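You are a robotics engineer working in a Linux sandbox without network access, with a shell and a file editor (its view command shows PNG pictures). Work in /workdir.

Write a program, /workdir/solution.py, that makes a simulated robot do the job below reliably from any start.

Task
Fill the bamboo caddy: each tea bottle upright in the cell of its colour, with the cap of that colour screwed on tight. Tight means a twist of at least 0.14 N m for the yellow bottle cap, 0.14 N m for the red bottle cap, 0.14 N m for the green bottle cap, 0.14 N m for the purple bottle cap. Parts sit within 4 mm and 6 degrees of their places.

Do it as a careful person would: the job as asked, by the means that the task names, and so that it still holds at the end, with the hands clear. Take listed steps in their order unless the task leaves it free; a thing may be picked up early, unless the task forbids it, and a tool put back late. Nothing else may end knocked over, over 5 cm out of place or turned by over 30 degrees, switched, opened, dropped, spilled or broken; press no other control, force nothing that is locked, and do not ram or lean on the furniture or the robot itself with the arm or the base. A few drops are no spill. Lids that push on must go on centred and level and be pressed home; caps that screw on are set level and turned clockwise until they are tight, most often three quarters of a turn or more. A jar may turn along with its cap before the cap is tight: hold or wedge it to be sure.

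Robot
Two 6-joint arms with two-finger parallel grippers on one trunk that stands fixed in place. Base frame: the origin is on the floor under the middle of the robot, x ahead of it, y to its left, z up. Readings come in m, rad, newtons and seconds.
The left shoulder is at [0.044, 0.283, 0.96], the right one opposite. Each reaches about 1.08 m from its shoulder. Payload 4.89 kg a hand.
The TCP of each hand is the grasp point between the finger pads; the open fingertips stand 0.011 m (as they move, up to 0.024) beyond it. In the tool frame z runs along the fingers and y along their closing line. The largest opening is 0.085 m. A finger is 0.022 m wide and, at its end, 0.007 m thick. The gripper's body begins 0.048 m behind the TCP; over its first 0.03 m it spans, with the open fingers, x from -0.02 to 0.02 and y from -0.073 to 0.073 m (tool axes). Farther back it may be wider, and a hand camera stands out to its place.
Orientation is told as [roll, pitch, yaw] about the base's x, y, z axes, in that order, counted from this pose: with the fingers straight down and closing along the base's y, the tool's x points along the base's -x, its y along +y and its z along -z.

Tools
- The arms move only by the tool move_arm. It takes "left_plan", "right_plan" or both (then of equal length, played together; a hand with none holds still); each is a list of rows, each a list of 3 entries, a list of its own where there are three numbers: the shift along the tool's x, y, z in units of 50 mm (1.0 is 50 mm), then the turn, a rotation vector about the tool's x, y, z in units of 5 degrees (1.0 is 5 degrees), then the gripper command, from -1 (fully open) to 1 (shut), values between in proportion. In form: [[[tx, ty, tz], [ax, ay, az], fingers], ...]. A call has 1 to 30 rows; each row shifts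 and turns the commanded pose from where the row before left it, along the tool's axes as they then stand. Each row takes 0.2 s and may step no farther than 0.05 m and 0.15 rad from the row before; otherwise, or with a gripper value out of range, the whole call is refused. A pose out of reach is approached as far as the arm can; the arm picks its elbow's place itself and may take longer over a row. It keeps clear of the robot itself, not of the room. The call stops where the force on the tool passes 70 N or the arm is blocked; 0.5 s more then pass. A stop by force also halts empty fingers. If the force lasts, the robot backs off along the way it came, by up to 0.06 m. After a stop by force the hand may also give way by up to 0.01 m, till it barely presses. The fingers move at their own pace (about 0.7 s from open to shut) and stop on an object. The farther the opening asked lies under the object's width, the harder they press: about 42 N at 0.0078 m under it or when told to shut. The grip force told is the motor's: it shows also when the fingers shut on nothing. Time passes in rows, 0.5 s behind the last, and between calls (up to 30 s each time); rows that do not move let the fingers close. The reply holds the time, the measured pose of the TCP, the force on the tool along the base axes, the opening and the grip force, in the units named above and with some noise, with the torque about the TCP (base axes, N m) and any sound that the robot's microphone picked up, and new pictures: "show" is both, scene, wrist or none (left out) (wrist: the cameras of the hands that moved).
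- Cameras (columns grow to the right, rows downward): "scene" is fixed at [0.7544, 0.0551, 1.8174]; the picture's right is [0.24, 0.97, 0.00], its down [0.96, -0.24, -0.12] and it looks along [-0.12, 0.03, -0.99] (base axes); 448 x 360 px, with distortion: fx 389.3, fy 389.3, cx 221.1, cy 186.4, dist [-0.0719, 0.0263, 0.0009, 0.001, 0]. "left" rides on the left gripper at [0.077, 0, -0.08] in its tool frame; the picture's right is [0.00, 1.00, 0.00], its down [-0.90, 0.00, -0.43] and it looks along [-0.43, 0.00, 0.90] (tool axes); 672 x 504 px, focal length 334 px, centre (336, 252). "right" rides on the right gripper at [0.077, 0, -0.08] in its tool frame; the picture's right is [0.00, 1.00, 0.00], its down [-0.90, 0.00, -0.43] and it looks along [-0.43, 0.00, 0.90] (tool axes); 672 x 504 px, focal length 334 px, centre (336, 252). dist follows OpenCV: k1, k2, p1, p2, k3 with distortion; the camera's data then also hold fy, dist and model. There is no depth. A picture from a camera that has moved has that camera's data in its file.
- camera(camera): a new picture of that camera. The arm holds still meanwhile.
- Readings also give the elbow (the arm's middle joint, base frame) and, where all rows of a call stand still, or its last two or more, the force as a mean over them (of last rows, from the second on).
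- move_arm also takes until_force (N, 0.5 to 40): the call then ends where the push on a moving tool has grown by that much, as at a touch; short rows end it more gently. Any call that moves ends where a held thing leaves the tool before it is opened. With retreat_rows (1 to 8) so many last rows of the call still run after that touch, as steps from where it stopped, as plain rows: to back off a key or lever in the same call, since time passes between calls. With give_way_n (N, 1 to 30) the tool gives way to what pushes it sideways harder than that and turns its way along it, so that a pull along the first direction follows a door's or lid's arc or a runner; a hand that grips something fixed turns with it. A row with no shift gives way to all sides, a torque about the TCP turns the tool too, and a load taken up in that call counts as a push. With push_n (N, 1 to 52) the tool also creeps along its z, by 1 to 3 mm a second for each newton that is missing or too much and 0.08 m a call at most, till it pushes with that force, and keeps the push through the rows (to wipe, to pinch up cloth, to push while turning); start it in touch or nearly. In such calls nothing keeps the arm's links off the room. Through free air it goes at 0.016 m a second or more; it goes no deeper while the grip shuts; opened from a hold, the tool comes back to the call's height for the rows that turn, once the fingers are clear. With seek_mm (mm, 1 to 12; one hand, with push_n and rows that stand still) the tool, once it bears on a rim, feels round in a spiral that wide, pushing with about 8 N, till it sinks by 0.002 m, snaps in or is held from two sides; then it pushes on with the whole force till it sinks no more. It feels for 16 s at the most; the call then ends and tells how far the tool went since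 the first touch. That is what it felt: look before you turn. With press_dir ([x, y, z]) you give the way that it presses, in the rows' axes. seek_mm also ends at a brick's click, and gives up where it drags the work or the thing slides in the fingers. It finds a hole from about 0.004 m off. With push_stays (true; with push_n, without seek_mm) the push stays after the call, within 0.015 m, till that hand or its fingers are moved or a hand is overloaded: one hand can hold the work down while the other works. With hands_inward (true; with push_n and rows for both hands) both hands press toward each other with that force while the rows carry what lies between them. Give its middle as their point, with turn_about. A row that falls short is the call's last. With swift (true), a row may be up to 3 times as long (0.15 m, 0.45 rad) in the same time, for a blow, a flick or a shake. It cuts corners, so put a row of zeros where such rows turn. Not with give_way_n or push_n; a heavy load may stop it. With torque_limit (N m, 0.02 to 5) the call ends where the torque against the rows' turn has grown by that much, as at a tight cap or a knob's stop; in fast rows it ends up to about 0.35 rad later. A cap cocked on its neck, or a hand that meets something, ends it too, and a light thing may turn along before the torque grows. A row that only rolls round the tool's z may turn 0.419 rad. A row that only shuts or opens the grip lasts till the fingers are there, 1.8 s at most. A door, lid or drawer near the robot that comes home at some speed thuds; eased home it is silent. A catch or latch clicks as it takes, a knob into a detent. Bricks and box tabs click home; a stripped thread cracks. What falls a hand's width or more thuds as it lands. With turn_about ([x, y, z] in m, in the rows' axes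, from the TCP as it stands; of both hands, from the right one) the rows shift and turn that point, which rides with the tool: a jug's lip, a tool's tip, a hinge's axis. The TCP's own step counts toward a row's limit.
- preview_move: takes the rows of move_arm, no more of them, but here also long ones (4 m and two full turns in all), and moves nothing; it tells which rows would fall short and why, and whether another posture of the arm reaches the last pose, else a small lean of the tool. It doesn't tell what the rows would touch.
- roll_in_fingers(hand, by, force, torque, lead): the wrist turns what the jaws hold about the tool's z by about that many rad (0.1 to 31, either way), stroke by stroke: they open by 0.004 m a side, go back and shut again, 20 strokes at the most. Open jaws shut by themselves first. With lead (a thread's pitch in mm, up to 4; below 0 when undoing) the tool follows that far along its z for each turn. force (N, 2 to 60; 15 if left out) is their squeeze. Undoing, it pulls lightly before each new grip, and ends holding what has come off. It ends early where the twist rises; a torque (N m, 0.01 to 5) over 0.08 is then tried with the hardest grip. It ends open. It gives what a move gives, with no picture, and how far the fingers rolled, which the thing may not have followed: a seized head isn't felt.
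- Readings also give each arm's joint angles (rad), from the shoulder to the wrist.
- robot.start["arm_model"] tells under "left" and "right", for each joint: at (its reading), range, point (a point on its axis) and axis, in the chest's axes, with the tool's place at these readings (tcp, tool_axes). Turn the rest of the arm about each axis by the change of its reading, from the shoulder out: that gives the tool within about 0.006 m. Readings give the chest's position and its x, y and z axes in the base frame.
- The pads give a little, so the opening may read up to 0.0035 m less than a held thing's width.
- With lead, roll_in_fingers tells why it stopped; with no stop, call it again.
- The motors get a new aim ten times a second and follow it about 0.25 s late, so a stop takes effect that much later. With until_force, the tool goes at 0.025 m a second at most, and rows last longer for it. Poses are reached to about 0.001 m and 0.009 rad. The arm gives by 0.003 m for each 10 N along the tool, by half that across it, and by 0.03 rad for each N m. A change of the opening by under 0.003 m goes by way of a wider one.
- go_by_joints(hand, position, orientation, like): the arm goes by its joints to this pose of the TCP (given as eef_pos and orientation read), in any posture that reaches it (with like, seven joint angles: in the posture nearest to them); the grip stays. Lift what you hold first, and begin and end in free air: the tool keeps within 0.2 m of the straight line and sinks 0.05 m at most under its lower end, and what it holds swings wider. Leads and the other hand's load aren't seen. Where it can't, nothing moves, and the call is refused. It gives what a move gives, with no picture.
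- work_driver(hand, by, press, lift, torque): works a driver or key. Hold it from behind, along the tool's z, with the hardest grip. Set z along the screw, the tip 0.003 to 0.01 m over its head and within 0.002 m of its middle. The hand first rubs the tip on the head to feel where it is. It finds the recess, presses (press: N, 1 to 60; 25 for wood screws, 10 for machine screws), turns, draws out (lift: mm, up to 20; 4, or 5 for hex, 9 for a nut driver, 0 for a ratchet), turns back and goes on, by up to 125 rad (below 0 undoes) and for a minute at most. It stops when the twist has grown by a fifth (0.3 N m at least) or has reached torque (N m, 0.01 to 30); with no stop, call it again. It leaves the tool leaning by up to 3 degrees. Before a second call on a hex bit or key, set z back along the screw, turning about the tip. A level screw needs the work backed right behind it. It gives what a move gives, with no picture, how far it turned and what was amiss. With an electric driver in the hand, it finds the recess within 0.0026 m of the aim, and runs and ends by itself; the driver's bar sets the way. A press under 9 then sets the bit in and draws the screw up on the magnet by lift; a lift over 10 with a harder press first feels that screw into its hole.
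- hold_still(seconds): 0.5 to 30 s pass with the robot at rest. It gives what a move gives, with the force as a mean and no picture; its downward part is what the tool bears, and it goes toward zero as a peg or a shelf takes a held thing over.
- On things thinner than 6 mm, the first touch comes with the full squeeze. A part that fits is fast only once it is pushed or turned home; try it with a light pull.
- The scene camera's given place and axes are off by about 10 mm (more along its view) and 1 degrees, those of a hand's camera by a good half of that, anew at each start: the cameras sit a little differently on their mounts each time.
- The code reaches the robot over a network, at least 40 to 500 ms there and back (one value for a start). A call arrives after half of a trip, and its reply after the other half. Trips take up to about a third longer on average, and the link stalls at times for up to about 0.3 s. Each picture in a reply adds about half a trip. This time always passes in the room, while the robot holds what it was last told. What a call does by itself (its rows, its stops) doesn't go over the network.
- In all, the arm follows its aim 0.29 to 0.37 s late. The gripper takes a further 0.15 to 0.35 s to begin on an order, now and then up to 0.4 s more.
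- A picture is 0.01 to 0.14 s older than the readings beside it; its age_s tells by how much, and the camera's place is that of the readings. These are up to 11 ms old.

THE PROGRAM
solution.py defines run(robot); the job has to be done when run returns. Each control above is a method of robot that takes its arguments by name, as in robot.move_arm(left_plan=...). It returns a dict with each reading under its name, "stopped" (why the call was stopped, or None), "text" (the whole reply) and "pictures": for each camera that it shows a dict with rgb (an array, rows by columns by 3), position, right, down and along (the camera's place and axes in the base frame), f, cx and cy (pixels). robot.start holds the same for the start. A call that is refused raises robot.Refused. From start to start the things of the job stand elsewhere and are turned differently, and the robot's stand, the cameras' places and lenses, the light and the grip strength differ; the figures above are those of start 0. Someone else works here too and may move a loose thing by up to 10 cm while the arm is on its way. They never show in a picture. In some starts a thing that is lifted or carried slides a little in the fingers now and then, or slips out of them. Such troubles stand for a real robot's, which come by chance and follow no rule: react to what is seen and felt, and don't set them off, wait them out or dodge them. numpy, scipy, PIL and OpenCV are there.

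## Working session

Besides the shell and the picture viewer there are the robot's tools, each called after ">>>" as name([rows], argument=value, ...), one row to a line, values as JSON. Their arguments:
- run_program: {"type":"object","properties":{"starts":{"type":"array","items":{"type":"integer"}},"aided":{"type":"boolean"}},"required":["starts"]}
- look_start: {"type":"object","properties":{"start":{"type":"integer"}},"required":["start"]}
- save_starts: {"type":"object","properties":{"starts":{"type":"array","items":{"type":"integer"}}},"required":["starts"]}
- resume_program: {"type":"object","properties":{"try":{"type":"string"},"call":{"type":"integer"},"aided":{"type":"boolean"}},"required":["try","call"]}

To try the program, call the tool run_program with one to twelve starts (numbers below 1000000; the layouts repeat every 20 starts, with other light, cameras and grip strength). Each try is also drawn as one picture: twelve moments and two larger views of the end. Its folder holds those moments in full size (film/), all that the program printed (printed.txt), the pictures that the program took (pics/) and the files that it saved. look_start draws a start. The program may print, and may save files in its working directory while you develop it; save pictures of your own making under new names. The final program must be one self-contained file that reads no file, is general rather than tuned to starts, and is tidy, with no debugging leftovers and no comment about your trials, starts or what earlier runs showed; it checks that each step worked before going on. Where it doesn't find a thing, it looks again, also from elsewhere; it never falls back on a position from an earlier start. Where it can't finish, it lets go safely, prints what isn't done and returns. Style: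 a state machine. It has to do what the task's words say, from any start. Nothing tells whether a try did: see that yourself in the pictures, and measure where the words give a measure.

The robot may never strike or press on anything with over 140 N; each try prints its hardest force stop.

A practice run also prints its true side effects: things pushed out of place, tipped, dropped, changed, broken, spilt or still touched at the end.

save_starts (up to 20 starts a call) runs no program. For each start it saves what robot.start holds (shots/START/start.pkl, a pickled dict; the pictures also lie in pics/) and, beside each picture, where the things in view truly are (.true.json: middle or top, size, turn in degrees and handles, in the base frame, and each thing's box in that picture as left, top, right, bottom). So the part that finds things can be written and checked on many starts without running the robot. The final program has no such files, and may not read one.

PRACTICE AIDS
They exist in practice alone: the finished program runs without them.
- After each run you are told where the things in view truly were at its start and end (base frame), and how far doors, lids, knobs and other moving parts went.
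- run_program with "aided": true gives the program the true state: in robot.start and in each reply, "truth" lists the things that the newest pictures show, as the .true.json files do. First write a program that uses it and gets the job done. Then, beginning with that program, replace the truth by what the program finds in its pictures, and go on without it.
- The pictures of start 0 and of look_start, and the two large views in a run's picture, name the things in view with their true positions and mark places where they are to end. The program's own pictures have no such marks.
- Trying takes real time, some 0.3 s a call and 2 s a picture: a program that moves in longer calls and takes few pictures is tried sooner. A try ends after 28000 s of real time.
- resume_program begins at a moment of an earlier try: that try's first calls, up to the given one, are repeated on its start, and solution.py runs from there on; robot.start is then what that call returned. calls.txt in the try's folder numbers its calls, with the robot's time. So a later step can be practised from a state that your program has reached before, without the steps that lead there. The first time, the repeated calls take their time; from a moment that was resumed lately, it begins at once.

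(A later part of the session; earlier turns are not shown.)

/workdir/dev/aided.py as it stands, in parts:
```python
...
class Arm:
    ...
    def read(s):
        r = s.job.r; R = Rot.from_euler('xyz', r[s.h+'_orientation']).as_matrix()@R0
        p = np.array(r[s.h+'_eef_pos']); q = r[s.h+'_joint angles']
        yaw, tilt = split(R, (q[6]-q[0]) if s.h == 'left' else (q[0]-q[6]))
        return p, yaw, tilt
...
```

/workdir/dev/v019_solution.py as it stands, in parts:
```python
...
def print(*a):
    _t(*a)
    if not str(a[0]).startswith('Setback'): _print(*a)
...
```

```bash
cd /workdir && cat src/c_arm.py
```

```text
# ---------------------------------------------------------------------------------------------- the arms

DOWN = np.diag([-1.0, 1.0, -1.0])
CAMERA = Pose([[0, -0.9025, -0.4307], [1, 0, 0], [0, -0.4307, 0.9025]], (0.077, 0, -0.08))
FINGERS_IN_PICTURE = np.array([[-50.0, 300], [720, 300], [720, 560], [-50, 560]])
JOINT_HULL = np.vstack([ring(0.055, -0.01, count=12), ring(0.045, -0.04, count=10), ring(0.02, -0.055, count=4)])
WIDEST, FINGERTIP = 0.085, 0.0225
EASY_STRETCH, FULL_STRETCH = 0.803, 0.813
WRIST_RANGE = 2.8
TRAVEL_HEIGHT = 0.99


class Setback(Exception):
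    """A step did not come off."""


def tool_axes(yaw, lean=(0, 0, 0)):
    return turn(lean) @ turn(yaw * UP) @ DOWN


@functools.cache
def hand_hull(opening):
    """Points on the outside of the fingers, the gripper's body, the wrist and the camera, in the tool frame."""
    tip = math.sqrt(0.057 ** 2 - (opening / 2 - 0.005) ** 2) - 0.0322
    sections = ((0, 0.007, 0.011), (0.019, 0.010, 0.011), (0.0375, 0.017, 0.014), (0.045, 0.024, 0.02),
                (0.054, 0.031, 0.02), (0.072, 0.031, 0.02), (0.09, 0.031, 0.02))
    fingers = [box((-x, 0, x), np.outer((-1, 1), (opening / 2, opening / 2 + y)).ravel(), (tip - back,))
               for back, y, x in sections]
    palm = box((-0.02, 0.02), (-0.015, 0, 0.015), (-0.048,))
    wrist = [ring(0.035 + 0.08 * back, -back, count=14) for back in np.arange(0.075, 0.29, 0.02)]
    camera = [ring(0.033, z, count=12) + [0.077, 0, 0] for z in (-0.06, -0.085, -0.11)]
    return np.vstack([*fingers, palm, *wrist, *camera])


def clearance(points, things):
    """The least distance from the points to the things."""
    least = 1.0
    for thing in things if len(points) else ():
        local = thing.pose.inverse()(points)
        for half_x, half_y, rounding, bottom, top in thing.SOLIDS:
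            beyond = np.abs(local[:, :2]) - (half_x, half_y)
            side = np.linalg.norm(np.maximum(beyond, 0), axis=1) + np.minimum(beyond.max(1), 0) - rounding
            least = min(least, np.max([side, bottom - local[:, 2], local[:, 2] - top], axis=0).min())
    return least


class Grasp:
    """A way to grip a piece: the tool's pose, the opening to come with, and how far back the approach begins."""

    def __init__(self, piece, pose, tool, opening, preference=0.0):
        self.tool, self.opening, self.preference = tool, opening, preference
        rise = pose(piece.middle)[2] + piece.extent(pose, UP) + 0.035 - tool.origin[2]
        self.standoff = Pose(tool.axes, tool.origin + tool.axes[:, 2] * rise / tool.axes[2, 2])


def low_grasp(piece, pose, yaw, pitch, height, preference=0.0):
    """Takes a cap or a lying bottle at this height on its axis, with the hand leaning back toward the yaw by the pitch.

    The fingertips stay clear of the side that it rests on, and of the side that a quarter turn would rest it on.
    """
    axes = tool_axes(yaw) @ turn((0, pitch, 0))
    depth = min(piece.extent(pose, UP) - 0.004 - 0.011 * abs(math.sin(pitch)), 0.0115)
    room = max(piece.extent(pose, heading(yaw)) - 0.003 - 0.011 * math.cos(pitch), 0.0)
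    tips = pose((0, 0, height)) - depth * UP - np.clip(0.01 * math.sin(pitch), -room, room) * heading(yaw)
    return Grasp(piece, pose, Pose(axes, tips - FINGERTIP * axes[:, 2]), piece.WIDTH + 0.018, preference)


def carrying_grasps(piece, pose):
    """The ways to grip a piece from above."""
    axis = pose.axes[:, 2]
    if isinstance(piece, Bottle) and not pose.lies:
        lean = lean_of(axis) * (pose.tilt > 0.15)
        return [Grasp(piece, pose, Pose(tool_axes(pose.yaw + k * math.pi / 2, lean), pose((0, 0, height))), opening, preference)
                for k in range(4) for height, opening, preference in ((0.089, 0.066, 0.002), (0.101, 0.062, 0.0))]
    yaws = np.arange(24) * math.pi / 12 if abs(axis[2]) > 0.96 else bearing(axis) + np.array([0, math.pi])
    offsets = (0.0, -0.025, 0.02) if isinstance(piece, Bottle) else (0.0,)
    return [low_grasp(piece, pose, yaw, pitch, piece.HEIGHT / 2 + offset, -0.012 * abs(pitch) - 0.05 * abs(offset))
            for yaw in yaws for pitch in (0.0, 0.25, -0.25, 0.5, -0.5) for offset in offsets]


def turning_grasp(piece, pose, yaw):
    """The grip from which a quarter turn of the hand brings a fallen piece nearer to upright."""
    if pose.lies:
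        return low_grasp(piece, pose, bearing(pose.axes[:, 2]), piece.LEAN + pose.tilt - math.pi / 2, piece.HANDLE)
    return low_grasp(piece, pose, yaw, piece.LEAN - pose.axes[:, 2] @ heading(yaw), piece.HANDLE)


class Arm:
    """One arm with its gripper and camera. It keeps track of the commanded pose as (x, y, z, yaw, lean x, lean y)."""

    def __init__(self, robot, side):
        self.robot, self.side = robot, side
        self.sign = 1 if side == 'left' else -1
        self.base = np.array([0.06, 0.42 * self.sign, 0.96])
        self.parking = np.array([0.45, 0.42 * self.sign, 1.13])
        self.mount = np.zeros(6)
        self.calibrated = False
        self.opening = WIDEST
        self.load = None
        self.grip = None
        self.grip_seen = False
        self.reply = robot.start
        self.aim = self.measured()

    def reading(self, name):
        return self.reply[f'{self.side}_{name}']

    @property
    def pose(self):
        return Pose(Rotation.from_euler('xyz', self.reading('orientation')).as_matrix() @ DOWN, self.reading('eef_pos'))

    @property
    def axes(self):
        return tool_axes(self.aim[3], (*self.aim[4:], 0))

    @property
    def holds(self):
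        return self.reading('width') > 0.015

    @property
    def holds_well(self):
        """Whether the load was seen upright between the pads, with its foot out in front."""
        return (self.grip_seen and abs(self.reading('width') - self.load.WIDTH) < 0.004
                and Pose(DOWN @ self.grip.axes, (0, 0, 0)).tilt < 0.28 and self.grip.origin[2] > FINGERTIP - 0.007)

    @staticmethod
    def angles(axes, near):
        """Yaw, on the branch near the given one, and lean of these tool axes."""
        flipped = Pose(axes @ DOWN, (0, 0, 0))
        return np.r_[near + wrap(flipped.yaw - near), lean_of(flipped.axes[:, 2])[:2]]

    def measured(self):
        joints = self.reading('joint angles')
        return np.r_[self.pose.origin, self.angles(self.pose.axes, self.sign * (joints[6] - joints[0]))]

    def azimuth(self, position, axes=DOWN):
        """The heading of the arm's plane with the tool there."""
        wrist = position - 0.242 * axes[:, 2] - self.base
        return bearing(wrist) + self.sign * math.asin(0.1333 / max(apart(wrist, (0, 0)), 0.14))

    def forearm_end(self, position, axes):
        """Where the forearm meets the wrist with the tool there, and the direction square to the arm's plane."""
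        azimuth = self.azimuth(position, axes)
        sideways = heading(azimuth + math.pi / 2)
        link = np.cross(axes[:, 2], sideways)
        return position - 0.242 * axes[:, 2] - 0.0997 * link / np.linalg.norm(link) + 0.1333 * self.sign * sideways, sideways

    def stretch(self, position, axes=DOWN):
        """The distance that upper arm and forearm have to span with the tool there."""
        return np.linalg.norm(self.forearm_end(position, axes)[0] - self.base)

    def hull(self, tool, opening):
        """Points on the outside of the hand and the wrist's joints with the tool there."""
        end, sideways = self.forearm_end(tool.origin, tool.axes)
        return np.vstack([tool(hand_hull(opening))] + [JOINT_HULL + end - k * self.sign * sideways for k in (0, 0.07, 0.14)])

    def twist(self, position, axes):
        """How far the wrist is turned from its middle with the tool there."""
        azimuth = self.azimuth(position, axes)
        return abs(self.angles(axes, azimuth)[0] - azimuth)

    def drawn_in(self, position, axes=DOWN, direction=None):
        """The position, drawn in as far as it takes to be in reach."""
        direction = at_height(self.base - position, 0) if direction is None else direction
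        for _ in range(100):
            if self.stretch(position, axes) < EASY_STRETCH + 0.005:
                break
            position = position + 0.003 * direction / np.linalg.norm(direction)
        return position

    def viewpoint(self, target, yaw, distance, lean=np.zeros(3), lowest=TRAVEL_HEIGHT):
        """A tool pose that shows the target above the fingers, leaning outward as far as the reach demands."""
        outward = -heading(self.azimuth(target) + math.pi / 2)
        for extra in np.arange(0, 0.6, 0.03):
            axes = tool_axes(yaw, lean + extra * outward)
            position = target - axes @ CAMERA(distance * np.array([0, -0.26, 0.97]))
            position[2] = max(position[2], lowest)
            if self.stretch(position, axes) < EASY_STRETCH - 0.008:
                break
        return Pose(axes, self.drawn_in(position, axes))

    def row(self, shift=(0, 0, 0), spin=(0, 0, 0)):
        return [[float(s) / 0.05 for s in shift], [math.degrees(a) / 5 for a in spin], 1 - 2 * self.opening / WIDEST]

    def send(self, rows, show='none', **options):
        """Plays the rows. Returns whether they were stopped; raises a setback if the load is gone."""
        for start in range(0, len(rows), 30):
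            shown = show if start + 30 >= len(rows) else 'none'
            self.reply = self.robot.move_arm(**{f'{self.side}_plan': rows[start:start + 30]}, show=shown, **options)
            if self.reply['stopped']:
                break
        if self.load and not self.holds:
            raise Setback(f'the {self.load.name} slipped out')
        return bool(self.reply['stopped'])

    def move(self, *way, axes=None, opening=None, step=0.04, still=0, trust=0.4, **options):
        """Moves through the points of the way, turning to the axes meanwhile. Returns whether it was stopped."""
        self.opening = self.opening if opening is None else opening
        way = [self.aim[:3]] + [np.array(point, float) for point in way or [self.aim[:3]]]
        goal = self.aim[3:] if axes is None else self.angles(axes, self.azimuth(way[-1], axes))
        progress = np.cumsum([0] + [apart(a, b) + 1e-4 for a, b in zip(way, way[1:])])
        marks = [np.r_[point, self.aim[3:] + (goal - self.aim[3:]) * p / progress[-1]] for point, p in zip(way, progress)]
        path = [self.aim]
        for a, b in zip(marks, marks[1:]):
            length = np.linalg.norm((b - a)[:3])
            count = max(1, math.ceil(length / step), math.ceil(np.linalg.norm((b - a)[3:]) / 0.135))
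            eased = [count - 0.4, count - 0.12] if b is marks[-1] and length / count > 0.012 else []
            path += [a + (b - a) * k / count for k in [*range(1, count), *eased, count]]
        poses = [Pose(tool_axes(p[3], (*p[4:], 0)), p[:3]) for p in path]
        steps = [a.inverse() @ b for a, b in zip(poses, poses[1:])]
        rows = [self.row(s.origin, Rotation.from_matrix(s.axes).as_rotvec()) for s in steps] + [self.row()] * still
        stopped = self.send(rows, **options)
        self.aim = path[-1] + (1 if stopped or 'push_n' in options else trust) * (self.measured() - path[-1])
        return stopped

    def go(self, *way, **options):
        """A move through free air."""
        if self.move(*way, **options) or np.linalg.norm(self.reading('contact_force')) > 15:
            raise Setback(f'the {self.side} arm met something')

    def look(self, *way, **options):
        """A move through free air, and the picture of the hand's camera at its end."""
        self.go(*way, still=1, show='wrist', **options)
        view = View(self.reply['pictures'][self.side], self.pose @ CAMERA, self.mount)
        view.covered.append(FINGERS_IN_PICTURE)
        if self.load:
            half = self.load.WIDTH / 2 + 0.003
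            view.covered.append(view.outline(self.pose @ self.grip, box((-half, half), (-half, half), (0, self.load.HEIGHT)))[2])
        return view

    def above(self, z):
        """The point over the tool at this height or higher."""
        return self.drawn_in(at_height(self.aim, max(self.aim[2], z)), self.axes)

    def look_from(self, pose, height=TRAVEL_HEIGHT, **options):
        return self.look(self.above(height), pose.origin, axes=pose.axes, **options)

    def settle(self, pose, tolerance=0.0008):
        for _ in range(3):
            if apart(self.pose.origin, pose.origin) > tolerance or np.abs(self.pose.axes - pose.axes).max() > 0.015:
                self.go(pose.origin, axes=pose.axes, step=0.004, trust=0.6)

    def lower(self, z, force, step=0.005):
        """Goes straight down to this height at most. Returns whether it touched something."""
        return self.move(at_height(self.aim, z), step=step, until_force=force)

    def roll(self, angle, pace=0.41, rise=0.0, still=0, **options):
        """Rolls the tool about its axis, clockwise from above for angles over zero. Returns whether it was stopped."""
        count = max(1, math.ceil(abs(angle) / pace))
        rows = [self.row(shift=(0, 0, -rise))] * bool(rise) + [self.row(spin=(0, 0, angle / count))] * count
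        stopped = self.send(rows + [self.row()] * still, **options)
        self.aim = self.measured()
        return stopped

    def park(self):
        if np.linalg.norm(self.aim[:3] - self.parking) > 0.02:
            self.go(self.above(TRAVEL_HEIGHT + 0.01), self.parking, axes=tool_axes(0))

    def measure_grip(self, view):
        """Finds how the load sits in the fingers, in which it may have slid or swung."""
        tool, piece, best = self.pose, self.load, (0.0, None)
        pads = np.array([0, 0, 0.015])
        slides = [(0, 0, (5, 3, 2)), (0, 0, (20, 12, 6, 3, 2))]
        slides += [(z, a, (12, 6, 3, 2)) for z in (0, 0.005, 0.011, 0.02) for a in (0, 0.07, -0.07, 0.17, -0.17)]
        slides += [(z, a, (20, 12, 6, 3, 2)) for z in (0, -0.012, -0.024, -0.034, -0.042)
                   for a in (0, 0.3, -0.3, 0.65, -0.65, 1.1, -1.1)]
        for z, angle, reaches in slides:
            swing = turn((0, angle, 0))
            guess = tool @ Pose(swing, pads - swing @ pads + z * UP) @ self.grip
            pose, (share,) = refine([view], piece, guess, (0.004, 0.0015, 0.004, 0.06, 0.15, 0.05), reaches, tool.axes)
            if share > best[0] + 0.02:
                best = (share, pose)
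            if share > 0.72:
                break
        self.grip_seen = best[0] > 0.42
        if self.grip_seen:
            self.grip = tool.inverse() @ best[1]

    def underside(self):
        """In the tool's frame: the middle of the side on which the load would rest, and the direction up from it."""
        load = Pose(DOWN @ self.grip.axes, (0, 0, 0))
        axis = load.axes[:, 2]
        up = UP - axis[2] * axis if load.lies else axis[2] * axis
        up = DOWN @ up / np.linalg.norm(up)
        return self.grip(self.load.middle) - self.load.extent(self.grip, up) * up, up

    def tool_for(self, foot, yaw, level=True):
        """The tool pose that brings the load's underside there, as level as the reach allows."""
        underside, up = self.underside()
        lean = lean_of(tool_axes(yaw) @ up)
        for part in (1.0, 0.75, 0.5, 0.25, 0.0) if level else (0.0,):
            axes = tool_axes(yaw, -part * lean)
            position = foot - axes @ underside
            if self.stretch(position, axes) < FULL_STRETCH:
                break
        return Pose(axes, position)

    @property
    def foot(self):
        return self.pose(self.underside()[0])
```

```bash
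cd /workdir && sed -n 225,368p src/d_job.py
```

```text
        height = self.travel_height()
        return arm.look_from(arm.viewpoint(target, yaw + swing, distance, -0.15 * heading(yaw + math.pi / 2), height), height)

    def measure_caddy(self):
        """Measures the caddy anew; what stands in it goes along."""
        caddy = self.caddy
        for distance, swing in ((0.26, 0.0), (0.36, 0.0), (0.36, 0.8)):
            view = self.look_at_caddy(distance, swing)
            pose, (share,) = refine([view], caddy, caddy.pose, ON_TABLE)
            if share < 0.6:
                _, rough = find_caddy(view, caddy)
                if rough is not None:
                    rough = upright(caddy.pose.yaw + wrap(rough.yaw - caddy.pose.yaw, math.pi), rough.origin)
                    pose, (share,) = refine([view], caddy, rough, ON_TABLE, (12, 8, 5, 3, 2))
            if share >= 0.6:
                for piece in self.pieces:
                    if piece.home:
                        piece.pose = pose @ caddy.pose.inverse() @ piece.pose
                caddy.pose = pose
                return view
        raise Setback('the caddy was not found')

    def check_load(self, view):
        self.arm.measure_grip(view)
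        if not self.arm.holds_well:
            raise Setback(f'the {self.piece.name} has shifted in the fingers')

    def pick_up(self, grasps, height=None):
        """Checks the piece once more from close by, grips it and lifts it. grasps(pose) lists the ways to grip it."""
        arm, piece = self.arm, self.piece
        merit, planned = self.best_grasp(arm, piece, grasps(piece.pose))
        if merit < -0.006:
            raise Setback(f'the {piece.name} cannot be gripped where it is')
        axes, over = planned.standoff.axes, planned.standoff.origin
        arm.go(arm.above(CLEAR_HEIGHT), arm.drawn_in(at_height(over, max(over[2], CLEAR_HEIGHT)), axes),
               axes=axes, opening=planned.opening)
        view = arm.look(arm.drawn_in(over, axes), step=0.005, until_force=6)
        score, pose = fit_piece(view, piece, piece.pose, (0.003, 0.003, 0.003, 0.06, 0.06, 0.05), (14, 8, 5, 3, 2))
        change, grasp = min(((np.linalg.norm(g.tool.origin - planned.tool.origin) + 0.02 * np.linalg.norm(g.tool.axes - axes), g)
                             for g in grasps(pose)), key=first)
        if score < piece.SURE or change > 0.011:
            raise Setback(f'the {piece.name} has moved')
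        piece.pose = pose
        arm.settle(grasp.standoff, 0.001)
        if arm.move(grasp.tool.origin, step=0.005, until_force=6):
            raise Setback(f'the hand met something on its way down to the {piece.name}')
        arm.move(opening=0.0)
        if not -0.004 < arm.reading('width') - piece.WIDTH < (0.004 if pose.tilt < 0.1 else 0.014):
            raise Setback(f'the fingers did not close on the {piece.name}')
        arm.load, arm.grip, self.deliveries = piece, arm.pose.inverse() @ pose, 0
        arm.grip.origin[1] -= arm.pose.inverse()(grasp.tool.origin)[1]
        arm.measure_grip(arm.look(arm.above(arm.aim[2] + 0.02), arm.above(height or self.travel_height()), step=0.025))

    def free_spot(self):
        """A place on the bare table and a yaw for the load: where both hands reach it, and where it can be turned over."""
        arm, piece = self.arm, self.piece
        places, room = self.bare
        others, rated, options = self.obstacles(piece), [], []
        for place, space in zip(places[room > 0.025], room[room > 0.025]):
            if apart(place, self.caddy.pose.origin) < 0.25:
                space = min(space, clearance((place + 0.012 * UP)[None], others))
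                beyond = max(a.stretch(at_height(place, CLEAR_HEIGHT)) for a in self.arms) - (EASY_STRETCH - 0.02)
                rated.append((min(space, 0.06) - 2 * max(beyond, 0) - 0.03 * abs(place[1]), place))
        spread = []
        for rating, place in sorted(rated, key=first, reverse=True):
            if len(spread) < 12 and all(apart(place, other) > 0.025 for _, other in spread):
                spread.append((rating, place))
        for rating, place in spread:
            turns = {}
            for yaw in self.across() + np.arange(16) * math.pi / 8:
                tool = arm.tool_for(place, yaw)
                load = tool @ arm.grip
                merit = min(self.merit(arm, piece, piece.WIDTH + 0.018, tool), clearance(load(piece.BODY[::4]), others),
                            *(self.room_at(load(part * piece.middle)) - piece.WIDTH / 2 for part in (0.3, 1.3)))
                if not load.stands and merit > 0:
                    key = yaw * load.lies
                    turns[key] = turns.get(key) or self.best_turn(piece, load, 0.85)
                    merit += max(turns[key][0], -0.02)
                options.append((rating + 4 * merit - 0.1 * (not load.stands and merit <= 0), place, yaw))
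        if not options:
            raise Setback('there is no free place on the table')
        return max(options, key=first)[1:]

    def put_down(self, place, yaw, height):
        """Sets the load level on the table and lets go."""
        arm, piece = self.arm, self.piece
        tool = arm.tool_for(place, yaw)
        arm.measure_grip(arm.look_from(Pose(tool.axes, arm.drawn_in(at_height(tool.origin, height), tool.axes)), height))
        tool = arm.tool_for(place, yaw)
        touched = (arm.move(tool.origin + 0.012 * UP, axes=tool.axes, step=0.005, until_force=4)
                   or arm.lower(tool.origin[2] - 0.012, 4, 0.003))
        lowest = min(arm.foot[2], arm.pose((0, 0, FINGERTIP))[2])
        if not touched or abs(lowest - TABLE) > 0.012:
            places, room = self.bare
            room[:] = np.minimum(room, np.hypot(*(places - place)[:, :2].T) - 0.02)
            raise Setback('the hand did not find bare table')
        load = arm.pose @ arm.grip
        piece.pose = Pose(load.axes, load.origin + (TABLE - arm.foot[2]) * UP)
        piece.in_doubt = not (piece.pose.stands and arm.holds_well and self.deliveries <= 1)
        self.let_go(TRAVEL_HEIGHT)

    def let_go(self, height):
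        """Opens the fingers, draws straight up and looks down."""
        arm, piece = self.arm, self.piece
        arm.load = None
        arm.move(opening=piece.WIDTH + 0.017)
        return arm.look(arm.above(min(arm.aim[2] + 0.06, 0.975)), arm.above(height), step=0.025)

    # -- states

    def survey(self):
        """Finds the rough layout."""
        self.scene = self.overview()
        for view in itertools.chain([self.scene], self.sweep()):
            score, pose = find_caddy(view, self.caddy)
            if score > 0.3:
                self.caddy.pose = pose
                break
        else:
            raise Setback('the caddy was not found')
        return self.calibrate

    def calibrate(self):
        """Reads the cells' colours and fits a hand camera's mount to pictures of the caddy from several sides."""
        caddy = self.caddy
        arm = self.use(next(arm for arm in reversed(self.arms) if not arm.calibrated))
        views = [self.look_at_caddy(0.3)]
        caddy.order = None
        score, pose = find_caddy(views[0], caddy)
        if score < 0.25:
            raise Setback('the caddy is not where it seemed to be')
        pose, _ = refine(views, caddy, pose, (0.01, 0.01, 0.01, 0.005, 0.005, 0.05), (12, 8, 5, 3))
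        (clarity, order), pose = max(((caddy.read_strips(views[0], p), p) for p in (pose, pose @ upright(math.pi, (0, 0, 0)))),
                                     key=lambda reading: reading[0][0])
        if clarity < 0.3:
            raise Setback("the cells' colours could not be read")
        caddy.order, caddy.pose = order, upright(pose.yaw, at_height(pose.origin, TABLE))
        for distance, swing, aside in ((0.24, -1.3, 0.0), (0.22, 0.0, -0.07), (0.22, 0.0, 0.07), (0.24, 1.3, 0.0)):
            views.append(self.look_at_caddy(distance, swing * arm.sign, aside * arm.sign))
        mount = np.zeros(6)
        pose, shares = refine(views, caddy, caddy.pose, ON_TABLE, (24, 16, 12, 8, 5, 3, 2, 2), mount=mount)
        if min(shares) < 0.6:
            raise Setback('the pictures of the caddy do not agree')
        caddy.pose, arm.mount, arm.calibrated = pose, mount, True
```

```bash
cd /workdir && cat src/b_vision.py
```

```text
# ---------------------------------------------------------------------------------------------- pictures

# Hue range in degrees, and the saturation from which a pixel surely counts.
HUES = dict(red=(-12, 20, 0.3), wood=(22, 35.5, 0.4), yellow=(35.5, 55, 0.4), green=(55, 155, 0.2), purple=(252, 346, 0.13))
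TINTS = dict(yellow=(0.5, 0.3, -0.8), red=(0.8, -0.45, -0.4), green=(-0.25, 0.8, -0.6),
             purple=(0.38, -0.87, 0.36), wood=(0.65, 0.1, -0.75))
TINTS_ON_WOOD = dict(yellow=(0.3, 0.45, -0.85), red=(0.45, -0.88, 0.0), green=(-0.85, 0.5, 0.15),
                     purple=(-0.2, -0.6, 0.77))
DARKER = (-0.5, -0.4, -0.2)


def sample(image, pixels, outside=np.nan):
    """The image's values at these (column, row) places."""
    flat = pixels.reshape(-1, 2).astype(np.float32)
    grid = np.vstack([flat, np.zeros((1024 - len(flat) % 1024, 2), np.float32)]).reshape(-1, 1024, 2)
    values = cv2.remap(image, grid, None, cv2.INTER_LINEAR, borderValue=(outside,) * 4)
    return values.reshape(grid.size // 2, -1)[:len(flat)].reshape(pixels.shape[:-1] + image.shape[2:])


class View:
    """A white-balanced picture with the pose of its camera (x right, y down, z along the view)."""

    def __init__(self, picture, nominal, mount):
        rgb = picture['rgb'].astype(np.float32)
        for limit in (0.3, 0.15):
            top = rgb.max(2)
            grey = rgb[(top > 50) & (top < 235) & (top - rgb.min(2) < limit * top)]
            if len(grey) > 2000:
                rgb /= np.median(grey / grey.mean(1, keepdims=True), axis=0)
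        self.rgb = rgb
        self.hsv = cv2.cvtColor(cv2.GaussianBlur(rgb, (0, 0), 0.7), cv2.COLOR_RGB2HSV)
        self.masks = {}
        self.covered = []
        self.focal = np.array([picture['f'], picture.get('fy', picture['f'])])
        self.centre = np.array([picture['cx'], picture['cy']])
        self.radial = picture.get('dist', (0.0, 0.0))[:2]
        self.nominal = nominal
        self.set_mount(mount)

    def set_mount(self, mount):
        """Corrects the camera's nominal pose by a shift and a rotation vector in its own axes."""
        self.camera = self.nominal @ Pose(turn(mount[3:]), mount[:3])

    def distortion(self, xy):
        square = np.minimum((xy ** 2).sum(-1, keepdims=True), 2.0)
        return 1 + self.radial[0] * square + self.radial[1] * square ** 2

    def project(self, points):
        local = (points - self.camera.origin) @ self.camera.axes
        xy = local[..., :2] / np.maximum(local[..., 2:], 0.01)
        return xy * self.distortion(xy) * self.focal + self.centre

    def cast(self, pixels, z):
        """Where the rays through these pixels meet the level plane at height z."""
        xy = seen = (np.asarray(pixels, float) - self.centre) / self.focal
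        for _ in range(4):
            xy = seen / self.distortion(xy)
        rays = np.concatenate([xy, np.ones_like(xy[..., :1])], -1) @ self.camera.axes.T
        return self.camera.origin + rays * (z - self.camera.origin[2]) / np.minimum(rays[..., 2:], -0.05)

    def scale(self, point):
        """Pixels per metre at this point."""
        return self.focal[0] / max((point - self.camera.origin) @ self.camera.axes[:, 2], 0.03)

    def shows(self, point, margin=0.0):
        pixel, border = self.project(point), margin * self.scale(point)
        return bool(np.all(pixel > border) and np.all(pixel < np.array(self.rgb.shape[1::-1]) - border))

    def mask(self, colour):
        """For each pixel, from 0 to 1, how surely it has this colour."""
        if colour not in self.masks:
            hue, saturation, value = cv2.split(self.hsv)
            low, high, vivid = HUES[colour]
            inside = (high - low) / 2 - np.abs(wrap(hue - (low + high) / 2, 360))
            chroma = (saturation * value * np.clip(inside / 3 + 0.5, 0, 1)).astype(np.float32)
            sharp = np.clip(3 * chroma / (cv2.dilate(chroma, np.ones((3, 3))) + 1e-3) - 1.2, 0, 1)
            self.masks[colour] = sharp * np.clip(2 * np.minimum(saturation / vivid, chroma / (45 * vivid)) - 1, 0, 1)
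        return self.masks[colour]

    def outline(self, pose, corners, spacing=3.0):
        """A convex part's silhouette: points in the thing's frame, outward normals and the polygon in pixels."""
        pixels = self.project(pose(corners))
        hull = cv2.convexHull(pixels.astype(np.float32), returnPoints=False)[:, 0]
        following = np.roll(hull, -1)
        side = pixels[following] - pixels[hull]
        length = np.linalg.norm(side, axis=1) + 1e-9
        ends = np.r_[0, np.cumsum(length)]
        count = int(np.clip(ends[-1] / spacing, 24, 250))
        marks = (np.arange(count) + 0.5) * ends[-1] / count
        k = np.searchsorted(ends, marks) - 1
        part = ((marks - ends[k]) / length[k])[:, None]
        points = corners[hull[k]] * (1 - part) + corners[following[k]] * part
        return points, np.c_[side[k, 1], -side[k, 0]] / length[k, None], pixels[hull]

    def edges_near(self, pixels, normals, tints, reach):
        """Along each normal, the offset at which the tint falls off most, and by how much (nan off the picture)."""
        steps = np.arange(-reach - 2, reach + 2.01, 0.5)
        line = pixels[:, None] + steps[:, None] * normals[:, None]
        beside = np.c_[-normals[:, 1], normals[:, 0]][:, None]
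        colours = sum(sample(self.rgb, line + k * beside) for k in (-1, 0, 1)) / 3
        profile = (colours * tints[:, None]).sum(-1)
        fall, steps = profile[:, :-4] - profile[:, 4:], steps[2:-2]
        shown = ~np.isnan(fall).any(1)
        fall = np.nan_to_num(fall)
        peak = np.argmax(fall * (1 - 0.4 * (steps / (reach + 1)) ** 2), 1)
        window = np.clip(peak, 2, len(steps) - 3)[:, None] + np.arange(-2, 3)
        fall = np.take_along_axis(fall, window, 1)
        strength = fall.max(1)
        weight = np.maximum(fall - strength[:, None] / 2, 0) + 1e-9
        return (weight * steps[window]).sum(1) / weight.sum(1), np.where(shown, strength, np.nan)


# ---------------------------------------------------------------------------------------------- the things

class Caddy:
    """Its frame has the origin under its middle and x along the row of cells; the colour strips lie at -y."""
    HALF_LENGTH, HALF_WIDTH, HEIGHT, FLOOR = 0.1395, 0.0334, 0.052, 0.010
    CELLS = (np.arange(4) - 1.5) * 0.0681
    STRIP = box((-0.022, 0.022), (-0.03235, -0.02785), (HEIGHT,))
    MOUTH = box((-0.0251, 0.0251), (-0.0251, 0.0251), (0.0505,))
    BODY = box((-HALF_LENGTH, HALF_LENGTH), (-HALF_WIDTH, HALF_WIDTH), (0, HEIGHT))
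    CONTENT = box((-0.024, 0.024), (-0.024, 0.024), (HEIGHT, 0.135))
    SOLIDS = [(HALF_LENGTH, HALF_WIDTH, 0.0, 0.0, HEIGHT)]
    colour = 'wood'
    middle = np.array([0, 0, HEIGHT])

    def __init__(self):
        self.pose = None
        self.order = None
        self.filled = set()

    def cell(self, colour):
        """The pose of a bottle that stands in its cell."""
        return self.pose @ upright(0, (self.CELLS[self.order.index(colour)], 0, self.FLOOR))

    def in_sight(self, view, pose, points):
        """Which of its points are hidden neither by the hand nor by the bottles in the cells."""
        covers = view.covered + [view.outline(pose, self.CONTENT + [self.CELLS[self.order.index(c)], 0, 0])[2] for c in self.filled]
        pixels = view.project(pose(points))
        return np.all([np.ones(len(points), bool)] + [depth_in(cover, pixels) < -1 for cover in covers], axis=0)

    def contour(self, view, pose):
        points, normals, _ = view.outline(pose, self.BODY, 6.0)
        shown = self.in_sight(view, pose, points)
        return points[shown], normals[shown]

    def edges(self, view, pose):
        """The rim's outline, the strips, and the cells' edges that stand out against their dark floors."""
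        points, normals = self.contour(view, pose)
        top = points[:, 2] > self.HEIGHT - 1e-6
        parts = [(points[top], normals[top], TINTS['wood'])]
        eye = pose.inverse()(view.camera.origin)
        for x, colour in zip(self.CELLS, self.order or ()):
            points, normals, _ = view.outline(pose, self.STRIP + [x, 0, 0])
            shown = self.in_sight(view, pose, points)
            parts.append((points[shown], normals[shown], TINTS_ON_WOOD[colour]))
            points, normals, _ = view.outline(pose, self.MOUTH + [x, 0, 0], 5.0)
            offset = (points - [x, 0, 0]) * [1, 1, 0]
            wall = np.sign(offset) * (np.abs(offset) > self.MOUTH[-1, 0] - 1e-6)
            shown = self.in_sight(view, pose, points) & (((eye - points) * wall).sum(1) > 0.005)
            parts.append((points[shown], normals[shown], DARKER))
        return parts

    def read_strips(self, view, pose):
        """How clearly the strips show with the caddy in this pose, and their colours along the row."""
        spots = box(np.linspace(-0.015, 0.015, 7), self.STRIP[:, 1].mean() + np.linspace(-0.002, 0.002, 5), (self.HEIGHT,))
        share = {(x, c): sample(view.mask(c), view.project(pose(spots + [x, 0, 0])), 0).mean()
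                 for x in self.CELLS for c in COLOURS}
        return max((sum(share[k] for k in zip(self.CELLS, order)) / 4, order) for order in itertools.permutations(COLOURS))


def tipped(tilt, count, z=0.0, span=2 * math.pi):
    """Poses that are tilted by this angle, toward so many headings."""
    return [Pose(turn(a * UP) @ turn((0, tilt, 0)), (0, 0, z)) for a in np.arange(count) * span / count]


class Piece:
    """A bottle or a cap. Its frame has the origin under its foot and z along its axis.

    SOLIDS are rounded prisms (half x, half y, rounding, bottom, top) that enclose it. RESTS are the attitudes
    in which it normally stands, FALLS and PROPS those in which it may lie or lean after a drop. From a score of
    SURE on, it is found. To be turned over, it is gripped at the height HANDLE with the hand leaning by LEAN.
    """

    def __init__(self, colour):
        self.colour = colour
        self.name = f'{colour} {type(self).__name__.lower()}'
        self.middle = np.array([0, 0, self.HEIGHT / 2])
        self.pose = None
        self.home = False
        self.in_doubt = False
        self.tries = 0

    @property
    def centre(self):
        return self.pose(self.middle)

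    @property
    def attitudes(self):
        return self.RESTS + self.FALLS * self.in_doubt

    def placed(self, axes, centre):
        return Pose(axes, centre - axes @ self.middle)

    def end_for_end(self, pose):
        return self.placed(pose.axes @ turn((0, math.pi, 0)), pose(self.middle))

    def extent(self, pose, direction):
        """How far it reaches from its middle in this direction."""
        along = min(abs(pose.axes[:, 2] @ direction), 1.0)
        return (self.HEIGHT * along + self.WIDTH * math.sqrt(1 - along ** 2)) / 2

    def facing(self, view, pose):
        """The cosine between its axis and the way to the camera."""
        sight = view.camera.origin - pose(self.middle)
        return sight @ pose.axes[:, 2] / np.linalg.norm(sight)

    def edges(self, view, pose):
        return [(*self.contour(view, pose), TINTS[self.colour])]


class Bottle(Piece):
    HEIGHT, WIDTH, SURE, HANDLE, LEAN = 0.128, 0.048, 0.45, 0.08, 0.88
    SOLIDS = [(0.019, 0.019, 0.005, 0.0, 0.101), (0.0, 0.0, 0.0205, 0.1, HEIGHT + 0.003)]
    LABEL = np.vstack([ring(0.0055, 0.0186, 0.0181), ring(0.0055, 0.0951, 0.0181)])
    BODY = np.vstack([ring(0.003, 0.001, 0.0175), ring(0.0055, 0.005, 0.018), LABEL, ring(0.0165, 0.108)])
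    TOP = np.vstack([ring(0.0191, 0.110), ring(0.0171, HEIGHT)])
    PANEL = box((0.024,), (-0.01164, 0.01164), (0.0431, 0.0865))
    RESTS = tipped(0.0, 6, TABLE + 0.006, math.pi / 2)
    FALLS = tipped(math.pi / 2, 30, TABLE + 0.027)
    PROPS = tipped(0.45, 8) + tipped(1.1, 16) + tipped(math.pi - 1.1, 16)

    def contour(self, view, pose):
        """The border of its colour: of the label if seen from above, else of the whole body, and of the white panels."""
        from_above = self.facing(view, pose) > 0.6
        body, body_normals, body_polygon = view.outline(pose, self.LABEL if from_above else self.BODY)
        neck, neck_normals, neck_polygon = view.outline(pose, self.TOP)
        free = depth_in(neck_polygon, view.project(pose(body))) < -1
        over = from_above & (depth_in(body_polygon, view.project(pose(neck))) > 1)
        parts = [(body[free], body_normals[free]), (neck[over], -neck_normals[over])]
        return self.above_rim(parts + ([] if from_above else self.panels(view, pose)))

    def panels(self, view, pose):
        parts, eye = [], pose.inverse()(view.camera.origin)
        for angle in np.arange(4) * math.pi / 2:
            corners = self.PANEL @ turn(angle * UP).T
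            sight = eye - corners.mean(0)
            if sight @ heading(angle) > 0.15 * np.linalg.norm(sight):
                points, normals, _ = view.outline(pose, corners)
                parts.append((points, -normals))
        return parts

    def above_rim(self, parts):
        """Joins the parts of a contour, less what the caddy hides."""
        points, normals = map(np.vstack, zip(*parts))
        shown = points[:, 2] > self.home * (Caddy.HEIGHT - Caddy.FLOOR + 0.005)
        return points[shown], normals[shown]

    def edges(self, view, pose):
        close_above = view.scale(pose(self.middle)) > 700 and self.facing(view, pose) > 0.6
        parts = [self.contour(view, pose)] + (self.panels(view, pose) if close_above else [])
        return [(*self.above_rim(parts), TINTS[self.colour])]


class Cap(Piece):
    HEIGHT, WIDTH, SURE, HANDLE, LEAN = 0.018, 0.0405, 0.65, 0.009, 0.96
    SOLIDS = [(0.0, 0.0, 0.0205, 0.0, HEIGHT)]
    BODY = np.vstack([ring(0.0202, 0.0007), ring(0.020, 0.017), ring(0.0193, HEIGHT)])
    RESTS = tipped(0.0, 1, TABLE + 0.006)
    FALLS = tipped(math.pi / 2, 12, TABLE + 0.023, math.pi) + [upright(0, (0, 0, TABLE + z)) for z in (0.045, 0.09, 0.13)]
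    PROPS = tipped(0.5, 8) + tipped(1.0, 12)

    def contour(self, view, pose):
        return view.outline(pose, self.BODY)[:2]

    def upside(self, view, pose):
        """Over zero if the closed top is where the pose has it, under zero if the dark, open side is there."""
        facing = self.facing(view, pose)
        rim, *within = (sample(view.hsv[..., 2], view.project(pose(ring(radius, self.HEIGHT * (facing > 0)))), 1)
                        for radius in (0.0185, 0.015, 0.013, 0.010, 0.007))
        return np.clip(np.percentile(within, 15) / (np.median(rim) + 1) - 0.82, -0.2, 0.2) * facing * (abs(facing) > 0.2)


# ---------------------------------------------------------------------------------------------- finding and measuring

def contrast(view, thing, pose, shifts=np.zeros((1, 3)), depth=0.0025):
    """For each shift of the pose: how much more of the thing's colour lies inside its contour than outside."""
    points, normals = thing.contour(view, pose)
    if len(points) < 8:
        return np.zeros(len(shifts))
    keep = np.linspace(0, len(points) - 1, min(len(points), 70)).astype(int)
    pixels = view.project(pose(points[keep]) + shifts[:, None])
    step = normals[keep] * max(depth * view.scale(pose(thing.middle)), 1.3)
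    mask = view.mask(thing.colour)
    return (sample(mask, pixels - step, 0) - sample(mask, pixels + step, 0)).mean(1)


def slide_to_fit(view, thing, poses, span, step=0.003):
    """The best of these poses, each tried at all level shifts within the span, and its contrast."""
    ticks = np.arange(-span, span + step / 2, step)
    shifts = box(ticks, ticks, (0,))
    best = (-1.0, None)
    for pose in poses:
        scores = contrast(view, thing, pose, shifts, step)
        k = np.argmax(scores)
        if scores[k] > best[0]:
            best = (scores[k], Pose(pose.axes, pose.origin + shifts[k]))
    return best


def refine(views, thing, guess, slack, reaches=(8, 5, 3, 2), axes=np.eye(3), mount=None):
    """Fits the thing's edges to the pictures.

    slack is the doubt about the guess: three shifts and three turns, along the given axes. A given mount of
    the camera is fitted too, in place. Returns the pose and, for each picture, the share of edges that fit.
    """
    doubt = np.r_[slack, [] if mount is None else [0.006] * 3 + [0.012] * 3]
    x = np.r_[np.zeros(6), [] if mount is None else mount]

    def posed(x):
        if mount is not None:
            for view in views:
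                view.set_mount(x[6:])
        spin = turn(axes @ x[3:6]) @ guess.axes
        return Pose(spin, guess(thing.middle) + axes @ x[:3] - spin @ thing.middle)

    def misses(x):
        pose = posed(x)
        return [((view.project(pose(points)) - found) * normals).sum(1) for view, points, normals, found, _ in matches]

    for reach in reaches:
        pose, matches = posed(x), []
        for view in views:
            parts = thing.edges(view, pose)
            points, normals = (np.vstack([part[k] for part in parts]) for k in (0, 1))
            tints = np.vstack([np.tile(tint, (len(p), 1)) for p, _, tint in parts])
            pixels = view.project(pose(points))
            offsets, strength = view.edges_near(pixels, normals, tints, reach)
            clear = strength > 4
            found = pixels + offsets[:, None] * normals
            matches.append((view, points[clear], normals[clear], found[clear], np.isfinite(strength).sum()))
        for _ in range(4):
            miss = np.concatenate(misses(x))
            slope = np.stack([(np.concatenate(misses(x + d)) - miss) / 1e-4 for d in np.eye(len(x)) * 1e-4], 1)
            weight = 0.25 / (1 + (4 * miss / reach) ** 2)
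            x = x - np.linalg.solve(slope.T @ (slope * weight[:, None]) + np.diag(doubt ** -2),
                                    slope.T @ (weight * miss) + x / doubt ** 2)
    shares = [(np.abs(miss) < 1).sum() / max(match[4], 25) for miss, match in zip(misses(x), matches)]
    if mount is not None:
        mount[:] = x[6:]
    return posed(x), shares


def blobs(view, colour, z, count=5):
    """The places, at height z, of the strongest patches of a colour within the hands' range."""
    scale = view.scale(view.cast(view.centre, z))
    density = cv2.GaussianBlur(view.mask(colour), (0, 0), min(0.012 * scale, 20))
    rows, columns = np.nonzero((density == cv2.dilate(density, np.ones((5, 5)))) & (density > 0.08))
    places = []
    for k in np.argsort(-density[rows, columns]):
        place = view.cast((columns[k], rows[k]), z)
        if 0.3 < place[0] < 1.15 and abs(place[1]) < 0.85 and all(apart(place, p) > 0.035 for p in places):
            places.append(place)
    return places[:count]


def fit_jointly(views, piece, guess, slack, reaches=(8, 5, 3, 2)):
    """Measures a piece near a guess. Returns (score, pose); the score weighs edges and colour in the two best pictures."""
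    pose, shares = refine(views, piece, guess, slack, reaches)
    scores = [math.sqrt(share * max(contrast(view, piece, pose)[0], 0)) for view, share in zip(views, shares)]
    return np.mean(sorted(scores)[-2:]), pose


def fit_piece(view, piece, guess, slack, reaches=(8, 5, 3, 2)):
    return fit_jointly([view], piece, guess, slack, reaches)


def find_piece(view, piece, attitudes):
    """Searches the whole picture for a piece in one of these attitudes. Returns (score, pose)."""
    best = (0.0, None)
    fine = view.scale(view.cast(view.centre, TABLE)) > 600
    for z in sorted({round(a(piece.middle)[2], 2) for a in attitudes}):
        group = [a for a in attitudes if round(a(piece.middle)[2], 2) == z]
        for place in blobs(view, piece.colour, z):
            poses = [piece.placed(a.axes, at_height(place, a(piece.middle)[2])) for a in group]
            score, pose = slide_to_fit(view, piece, poses, 0.3 * piece.HEIGHT + 0.009)
            if score > 0.15 and fine:
                pose = slide_to_fit(view, piece, [pose], 0.006, 0.002)[1]
                score, pose = fit_piece(view, piece, pose, (0.005, 0.005, 0.003, 0.05, 0.05, 0.15))
            if score > best[0]:
                best = (score, pose)
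    return best


def triangulate(views, piece, rough):
    """Measures a piece in any attitude and at any height, from the rough pose that it has in the first picture."""
    def best_shift(pose, shifts, depth):
        scores = sum(contrast(view, piece, pose, shifts, depth) for view in views)
        return scores.max(), Pose(pose.axes, pose.origin + shifts[scores.argmax()])

    centre = rough(piece.middle)
    ray = (centre - views[0].camera.origin) / (centre - views[0].camera.origin)[2]
    heights = np.arange(TABLE + 0.008, TABLE + 0.16, 0.003) - centre[2]
    centre = best_shift(rough, heights[:, None] * ray, 0.004)[1](piece.middle)
    ticks = np.linspace(-1, 1, 7) * (0.1 * piece.HEIGHT + 0.005)
    guesses = [best_shift(piece.placed(attitude.axes, centre), box(ticks, ticks, ticks), 0.004)
               for attitude in [rough, *piece.RESTS, *piece.FALLS, *piece.PROPS]]
    guesses = [pose for _, pose in sorted(guesses, key=lambda guess: -guess[0])[:4]]
    score, pose = max((fit_jointly(views, piece, guess, (0.01, 0.01, 0.01, 0.3, 0.3, 0.3), (12, 8, 5, 3, 2))
                       for guess in guesses), key=lambda fit: fit[0] - 0.05 * fit[1].slant)
    if isinstance(piece, Cap):
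        believed = 0.05 * pose.axes[:, 2] @ piece.pose.axes[:, 2]
        if believed + sum(piece.upside(view, pose) for view in views) < 0:
            pose = piece.end_for_end(pose)
    return score, pose


def find_caddy(view, caddy):
    """Searches the whole picture for the caddy. Returns (contrast, pose); the pose may be end for end."""
    wood = cv2.morphologyEx((view.mask('wood') > 0.5).astype(np.uint8), cv2.MORPH_CLOSE, np.ones((3, 3)))
    _, labels, stats, _ = cv2.connectedComponentsWithStats(wood)
    guesses = [] if caddy.pose is None else [(caddy.pose.origin, caddy.pose.yaw, 0.5, 0.12)]
    for label in 1 + np.argsort(-stats[1:, cv2.CC_STAT_AREA])[:3]:
        places = view.cast(np.argwhere(labels == label)[:, ::-1], TABLE + 0.04)[:, :2]
        if len(places) > 200:
            axis = np.linalg.eigh(np.cov(places.T))[1][:, 1]
            guesses.append((at_height(places.mean(0), TABLE), math.atan2(axis[1], axis[0]), 0.16, 0.06))
    best = (0.0, None)
    for middle, yaw, swing, span in guesses:
        poses = [upright(yaw + a, middle) for a in np.arange(-swing, swing + 0.01, 0.032)]
        score, pose = slide_to_fit(view, caddy, poses, span, 0.004)
        if score > best[0]:
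            best = (score, pose)
    return best


def bare_table(view, caddy):
    """Places on the table top round the caddy, and how far each lies from any edge or thing in the picture."""
    step = 0.004
    ticks = np.arange(-0.36, 0.361, step)
    places = (box(ticks, ticks, (0,)) + caddy.pose.origin).reshape(len(ticks), len(ticks), 3)
    rgb = cv2.GaussianBlur(sample(view.rgb, view.project(places), 0), (0, 0), 0.8)
    value = rgb.max(2)
    shade = np.log(value + 10)
    steep = np.hypot(cv2.Sobel(shade, cv2.CV_32F, 1, 0), cv2.Sobel(shade, cv2.CV_32F, 0, 1)) / 8
    plain = (steep < 0.055) & (value - rgb.min(2) < 0.3 * value)
    local = np.abs(caddy.pose.inverse()(places))
    beside = (local[..., 0] < caddy.HALF_LENGTH + 0.04) & (local[..., 1] < caddy.HALF_WIDTH + 0.05)
    plain &= value > 0.65 * np.percentile(value[beside & plain], 20) if (beside & plain).any() else False
    _, labels = cv2.connectedComponents(cv2.erode(plain.astype(np.uint8), np.ones((3, 3))))
    joined = np.isin(labels, labels[beside & (labels > 0)])
    room = (cv2.distanceTransform(np.pad(joined, 1).astype(np.uint8), cv2.DIST_L2, 5)[1:-1, 1:-1] + 1) * step
    return places[::2, ::2].reshape(-1, 3), room[::2, ::2].ravel()
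```

```bash
cd /workdir && awk '{ if (length($0)>120) print FILENAME": "FNR": "length($0) }' src/*.py | wc -l; awk '{ if (length($0)>130) print FILENAME": "FNR": "length($0) }' src/*.py; python -m pyflakes dev/sol.py; python -m black --version; python -m pycodestyle --version; grep -n "open(\|pickle\|truth\|import " dev/sol.py
```

```text
33
src/b_vision.py: 138: 132
src/d_job.py: 121: 136
8:import contextlib
9:import functools
10:import itertools
11:import math
13:import cv2
14:import numpy as np
15:from scipy.spatial.transform import Rotation
python3.13: No module named pyflakes
python3.13: No module named black
python3.13: No module named pycodestyle
```

```bash
cd /workdir && awk '{ if (length($0)>120) print FILENAME":"FNR":"$0 }' src/*.py; cat dev/ed.py; python - <<'E'
import ast,re
s=open('/workdir/dev/sol.py').read()
t=ast.parse(s)
names=[n.name for n in ast.walk(t) if isinstance(n,(ast.FunctionDef,ast.ClassDef))]
for n in ast.walk(t):
    if isinstance(n,ast.Name) and isinstance(n.ctx,ast.Store): names.append(n.id)
    if isinstance(n,ast.Attribute) and isinstance(n.ctx,ast.Store): names.append(n.attr)
for n in sorted(set(names)):
    if len(re.findall(r'\b'+n+r'\b',s))<2: print('unused',n)
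E
```

```text
src/b_vision.py:4:HUES = dict(red=(-12, 20, 0.3), wood=(22, 35.5, 0.4), yellow=(35.5, 55, 0.4), green=(55, 155, 0.2), purple=(252, 346, 0.13))
src/b_vision.py:138:        covers = view.covered + [view.outline(pose, self.CONTENT + [self.CELLS[self.order.index(c)], 0, 0])[2] for c in self.filled]
src/b_vision.py:166:        spots = box(np.linspace(-0.015, 0.015, 7), self.STRIP[:, 1].mean() + np.linspace(-0.002, 0.002, 5), (self.HEIGHT,))
src/b_vision.py:169:        return max((sum(share[k] for k in zip(self.CELLS, order)) / 4, order) for order in itertools.permutations(COLOURS))
src/b_vision.py:234:        """The border of its colour: of the label if seen from above, else of the whole body, and of the white panels."""
src/b_vision.py:270:    FALLS = tipped(math.pi / 2, 12, TABLE + 0.023, math.pi) + [upright(0, (0, 0, TABLE + z)) for z in (0.045, 0.09, 0.13)]
src/b_vision.py:281:        return np.clip(np.percentile(within, 15) / (np.median(rim) + 1) - 0.82, -0.2, 0.2) * facing * (abs(facing) > 0.2)
src/b_vision.py:368:    """Measures a piece near a guess. Returns (score, pose); the score weighs edges and colour in the two best pictures."""
src/c_arm.py:73:        return [Grasp(piece, pose, Pose(tool_axes(pose.yaw + k * math.pi / 2, lean), pose((0, 0, height))), opening, preference)
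src/c_arm.py:146:        return position - 0.242 * axes[:, 2] - 0.0997 * link / np.linalg.norm(link) + 0.1333 * self.sign * sideways, sideways
src/c_arm.py:155:        return np.vstack([tool(hand_hull(opening))] + [JOINT_HULL + end - k * self.sign * sideways for k in (0, 0.07, 0.14)])
src/c_arm.py:202:        marks = [np.r_[point, self.aim[3:] + (goal - self.aim[3:]) * p / progress[-1]] for point, p in zip(way, progress)]
src/c_arm.py:228:            view.covered.append(view.outline(self.pose @ self.grip, box((-half, half), (-half, half), (0, self.load.HEIGHT)))[2])
src/d_job.py:112:        return max(((self.merit(arm, piece, g.opening, g.tool, g.standoff) + g.preference, g) for g in grasps), key=first)
src/d_job.py:118:        """(gain, shift, tool pose) of the best way to draw a piece over the bare table with the shut fingers on its top."""
src/d_job.py:121:        leanings = [tool_axes(k * math.pi / 4 + bearing(pose.axes[:, 2])) @ turn((0, pitch, 0)) for k in range(8) for pitch in (0, 0.3)]
src/d_job.py:127:            merit, tool = max(((self.merit(arm, piece, 0.0, t, Pose(t.axes, t.origin + shift)) + 0.01 * (-1 - t.axes[2, 2]), t)
src/d_job.py:134:        """(merit, arm, yaw) of the best quarter turn of a fallen piece in this pose, about square to the arm's plane."""
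src/d_job.py:143:                    options.append((self.merit(arm, piece, grasp.opening, *sweep) + 0.001 * (arm is self.arm), arm, yaw))
src/d_job.py:195:            if other.pose is None or (apart(other.centre, self.piece.centre) < 0.25 and contrast(view, other, other.pose) < 0.7):
src/d_job.py:200:        """The next state for the piece, now found in this pose. One that has just fallen waits if it is hard to turn."""
src/d_job.py:226:        return arm.look_from(arm.viewpoint(target, yaw + swing, distance, -0.15 * heading(yaw + math.pi / 2), height), height)
src/d_job.py:263:        change, grasp = min(((np.linalg.norm(g.tool.origin - planned.tool.origin) + 0.02 * np.linalg.norm(g.tool.axes - axes), g)
src/d_job.py:279:        """A place on the bare table and a yaw for the load: where both hands reach it, and where it can be turned over."""
src/d_job.py:312:        arm.measure_grip(arm.look_from(Pose(tool.axes, arm.drawn_in(at_height(tool.origin, height), tool.axes)), height))
src/d_job.py:357:        (clarity, order), pose = max(((caddy.read_strips(views[0], p), p) for p in (pose, pose @ upright(math.pi, (0, 0, 0)))),
src/d_job.py:375:            self.scene.set_mount(np.r_[at_height(self.caddy.pose.origin - pose.origin, 0) @ self.scene.nominal.axes, 0, 0, 0])
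src/d_job.py:425:                sides = [arm.look_from(arm.viewpoint(centre, azimuth, 0.25, lean * heading(azimuth))) for lean in (-0.45, 0.45)]
src/d_job.py:438:        """Sends the load home if it sits well in a hand that reaches there, and has not failed to fit time and again."""
src/d_job.py:469:        if arm.move(tool.origin + 0.01 * UP, step=0.005, until_force=6) or not arm.lower(tool.origin[2] - 0.012, 6, 0.003):
src/d_job.py:491:        view = arm.look(at_height(high + (tool.origin - high) * (apart(high, tool.origin) < 0.006), tool.origin[2] + 0.004),
src/d_job.py:589:        arm.go(arm.above(TRAVEL_HEIGHT), arm.drawn_in(at_height(tool.origin, TRAVEL_HEIGHT)), axes=tool.axes, opening=0.058)
src/d_job.py:648:        print('Not done: ' + ', '.join(left) if left else 'All four bottles stand in their cells with their caps tight.')
def sub(f, a, b):
    s=open(f).read(); assert s.count(a)==1,(f,a,s.count(a)); open(f,'w').write(s.replace(a,b))
def between(f, a, b, new):
    s=open(f).read(); i=s.index(a); j=s.index(b,i) if b else len(s); open(f,'w').write(s[:i]+new+s[j:])
A,B,C,D=('src/a_head.py','src/b_vision.py','src/c_arm.py','src/d_job.py')
T='dev/devtail.py'
unused __call__
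unused __matmul__
```

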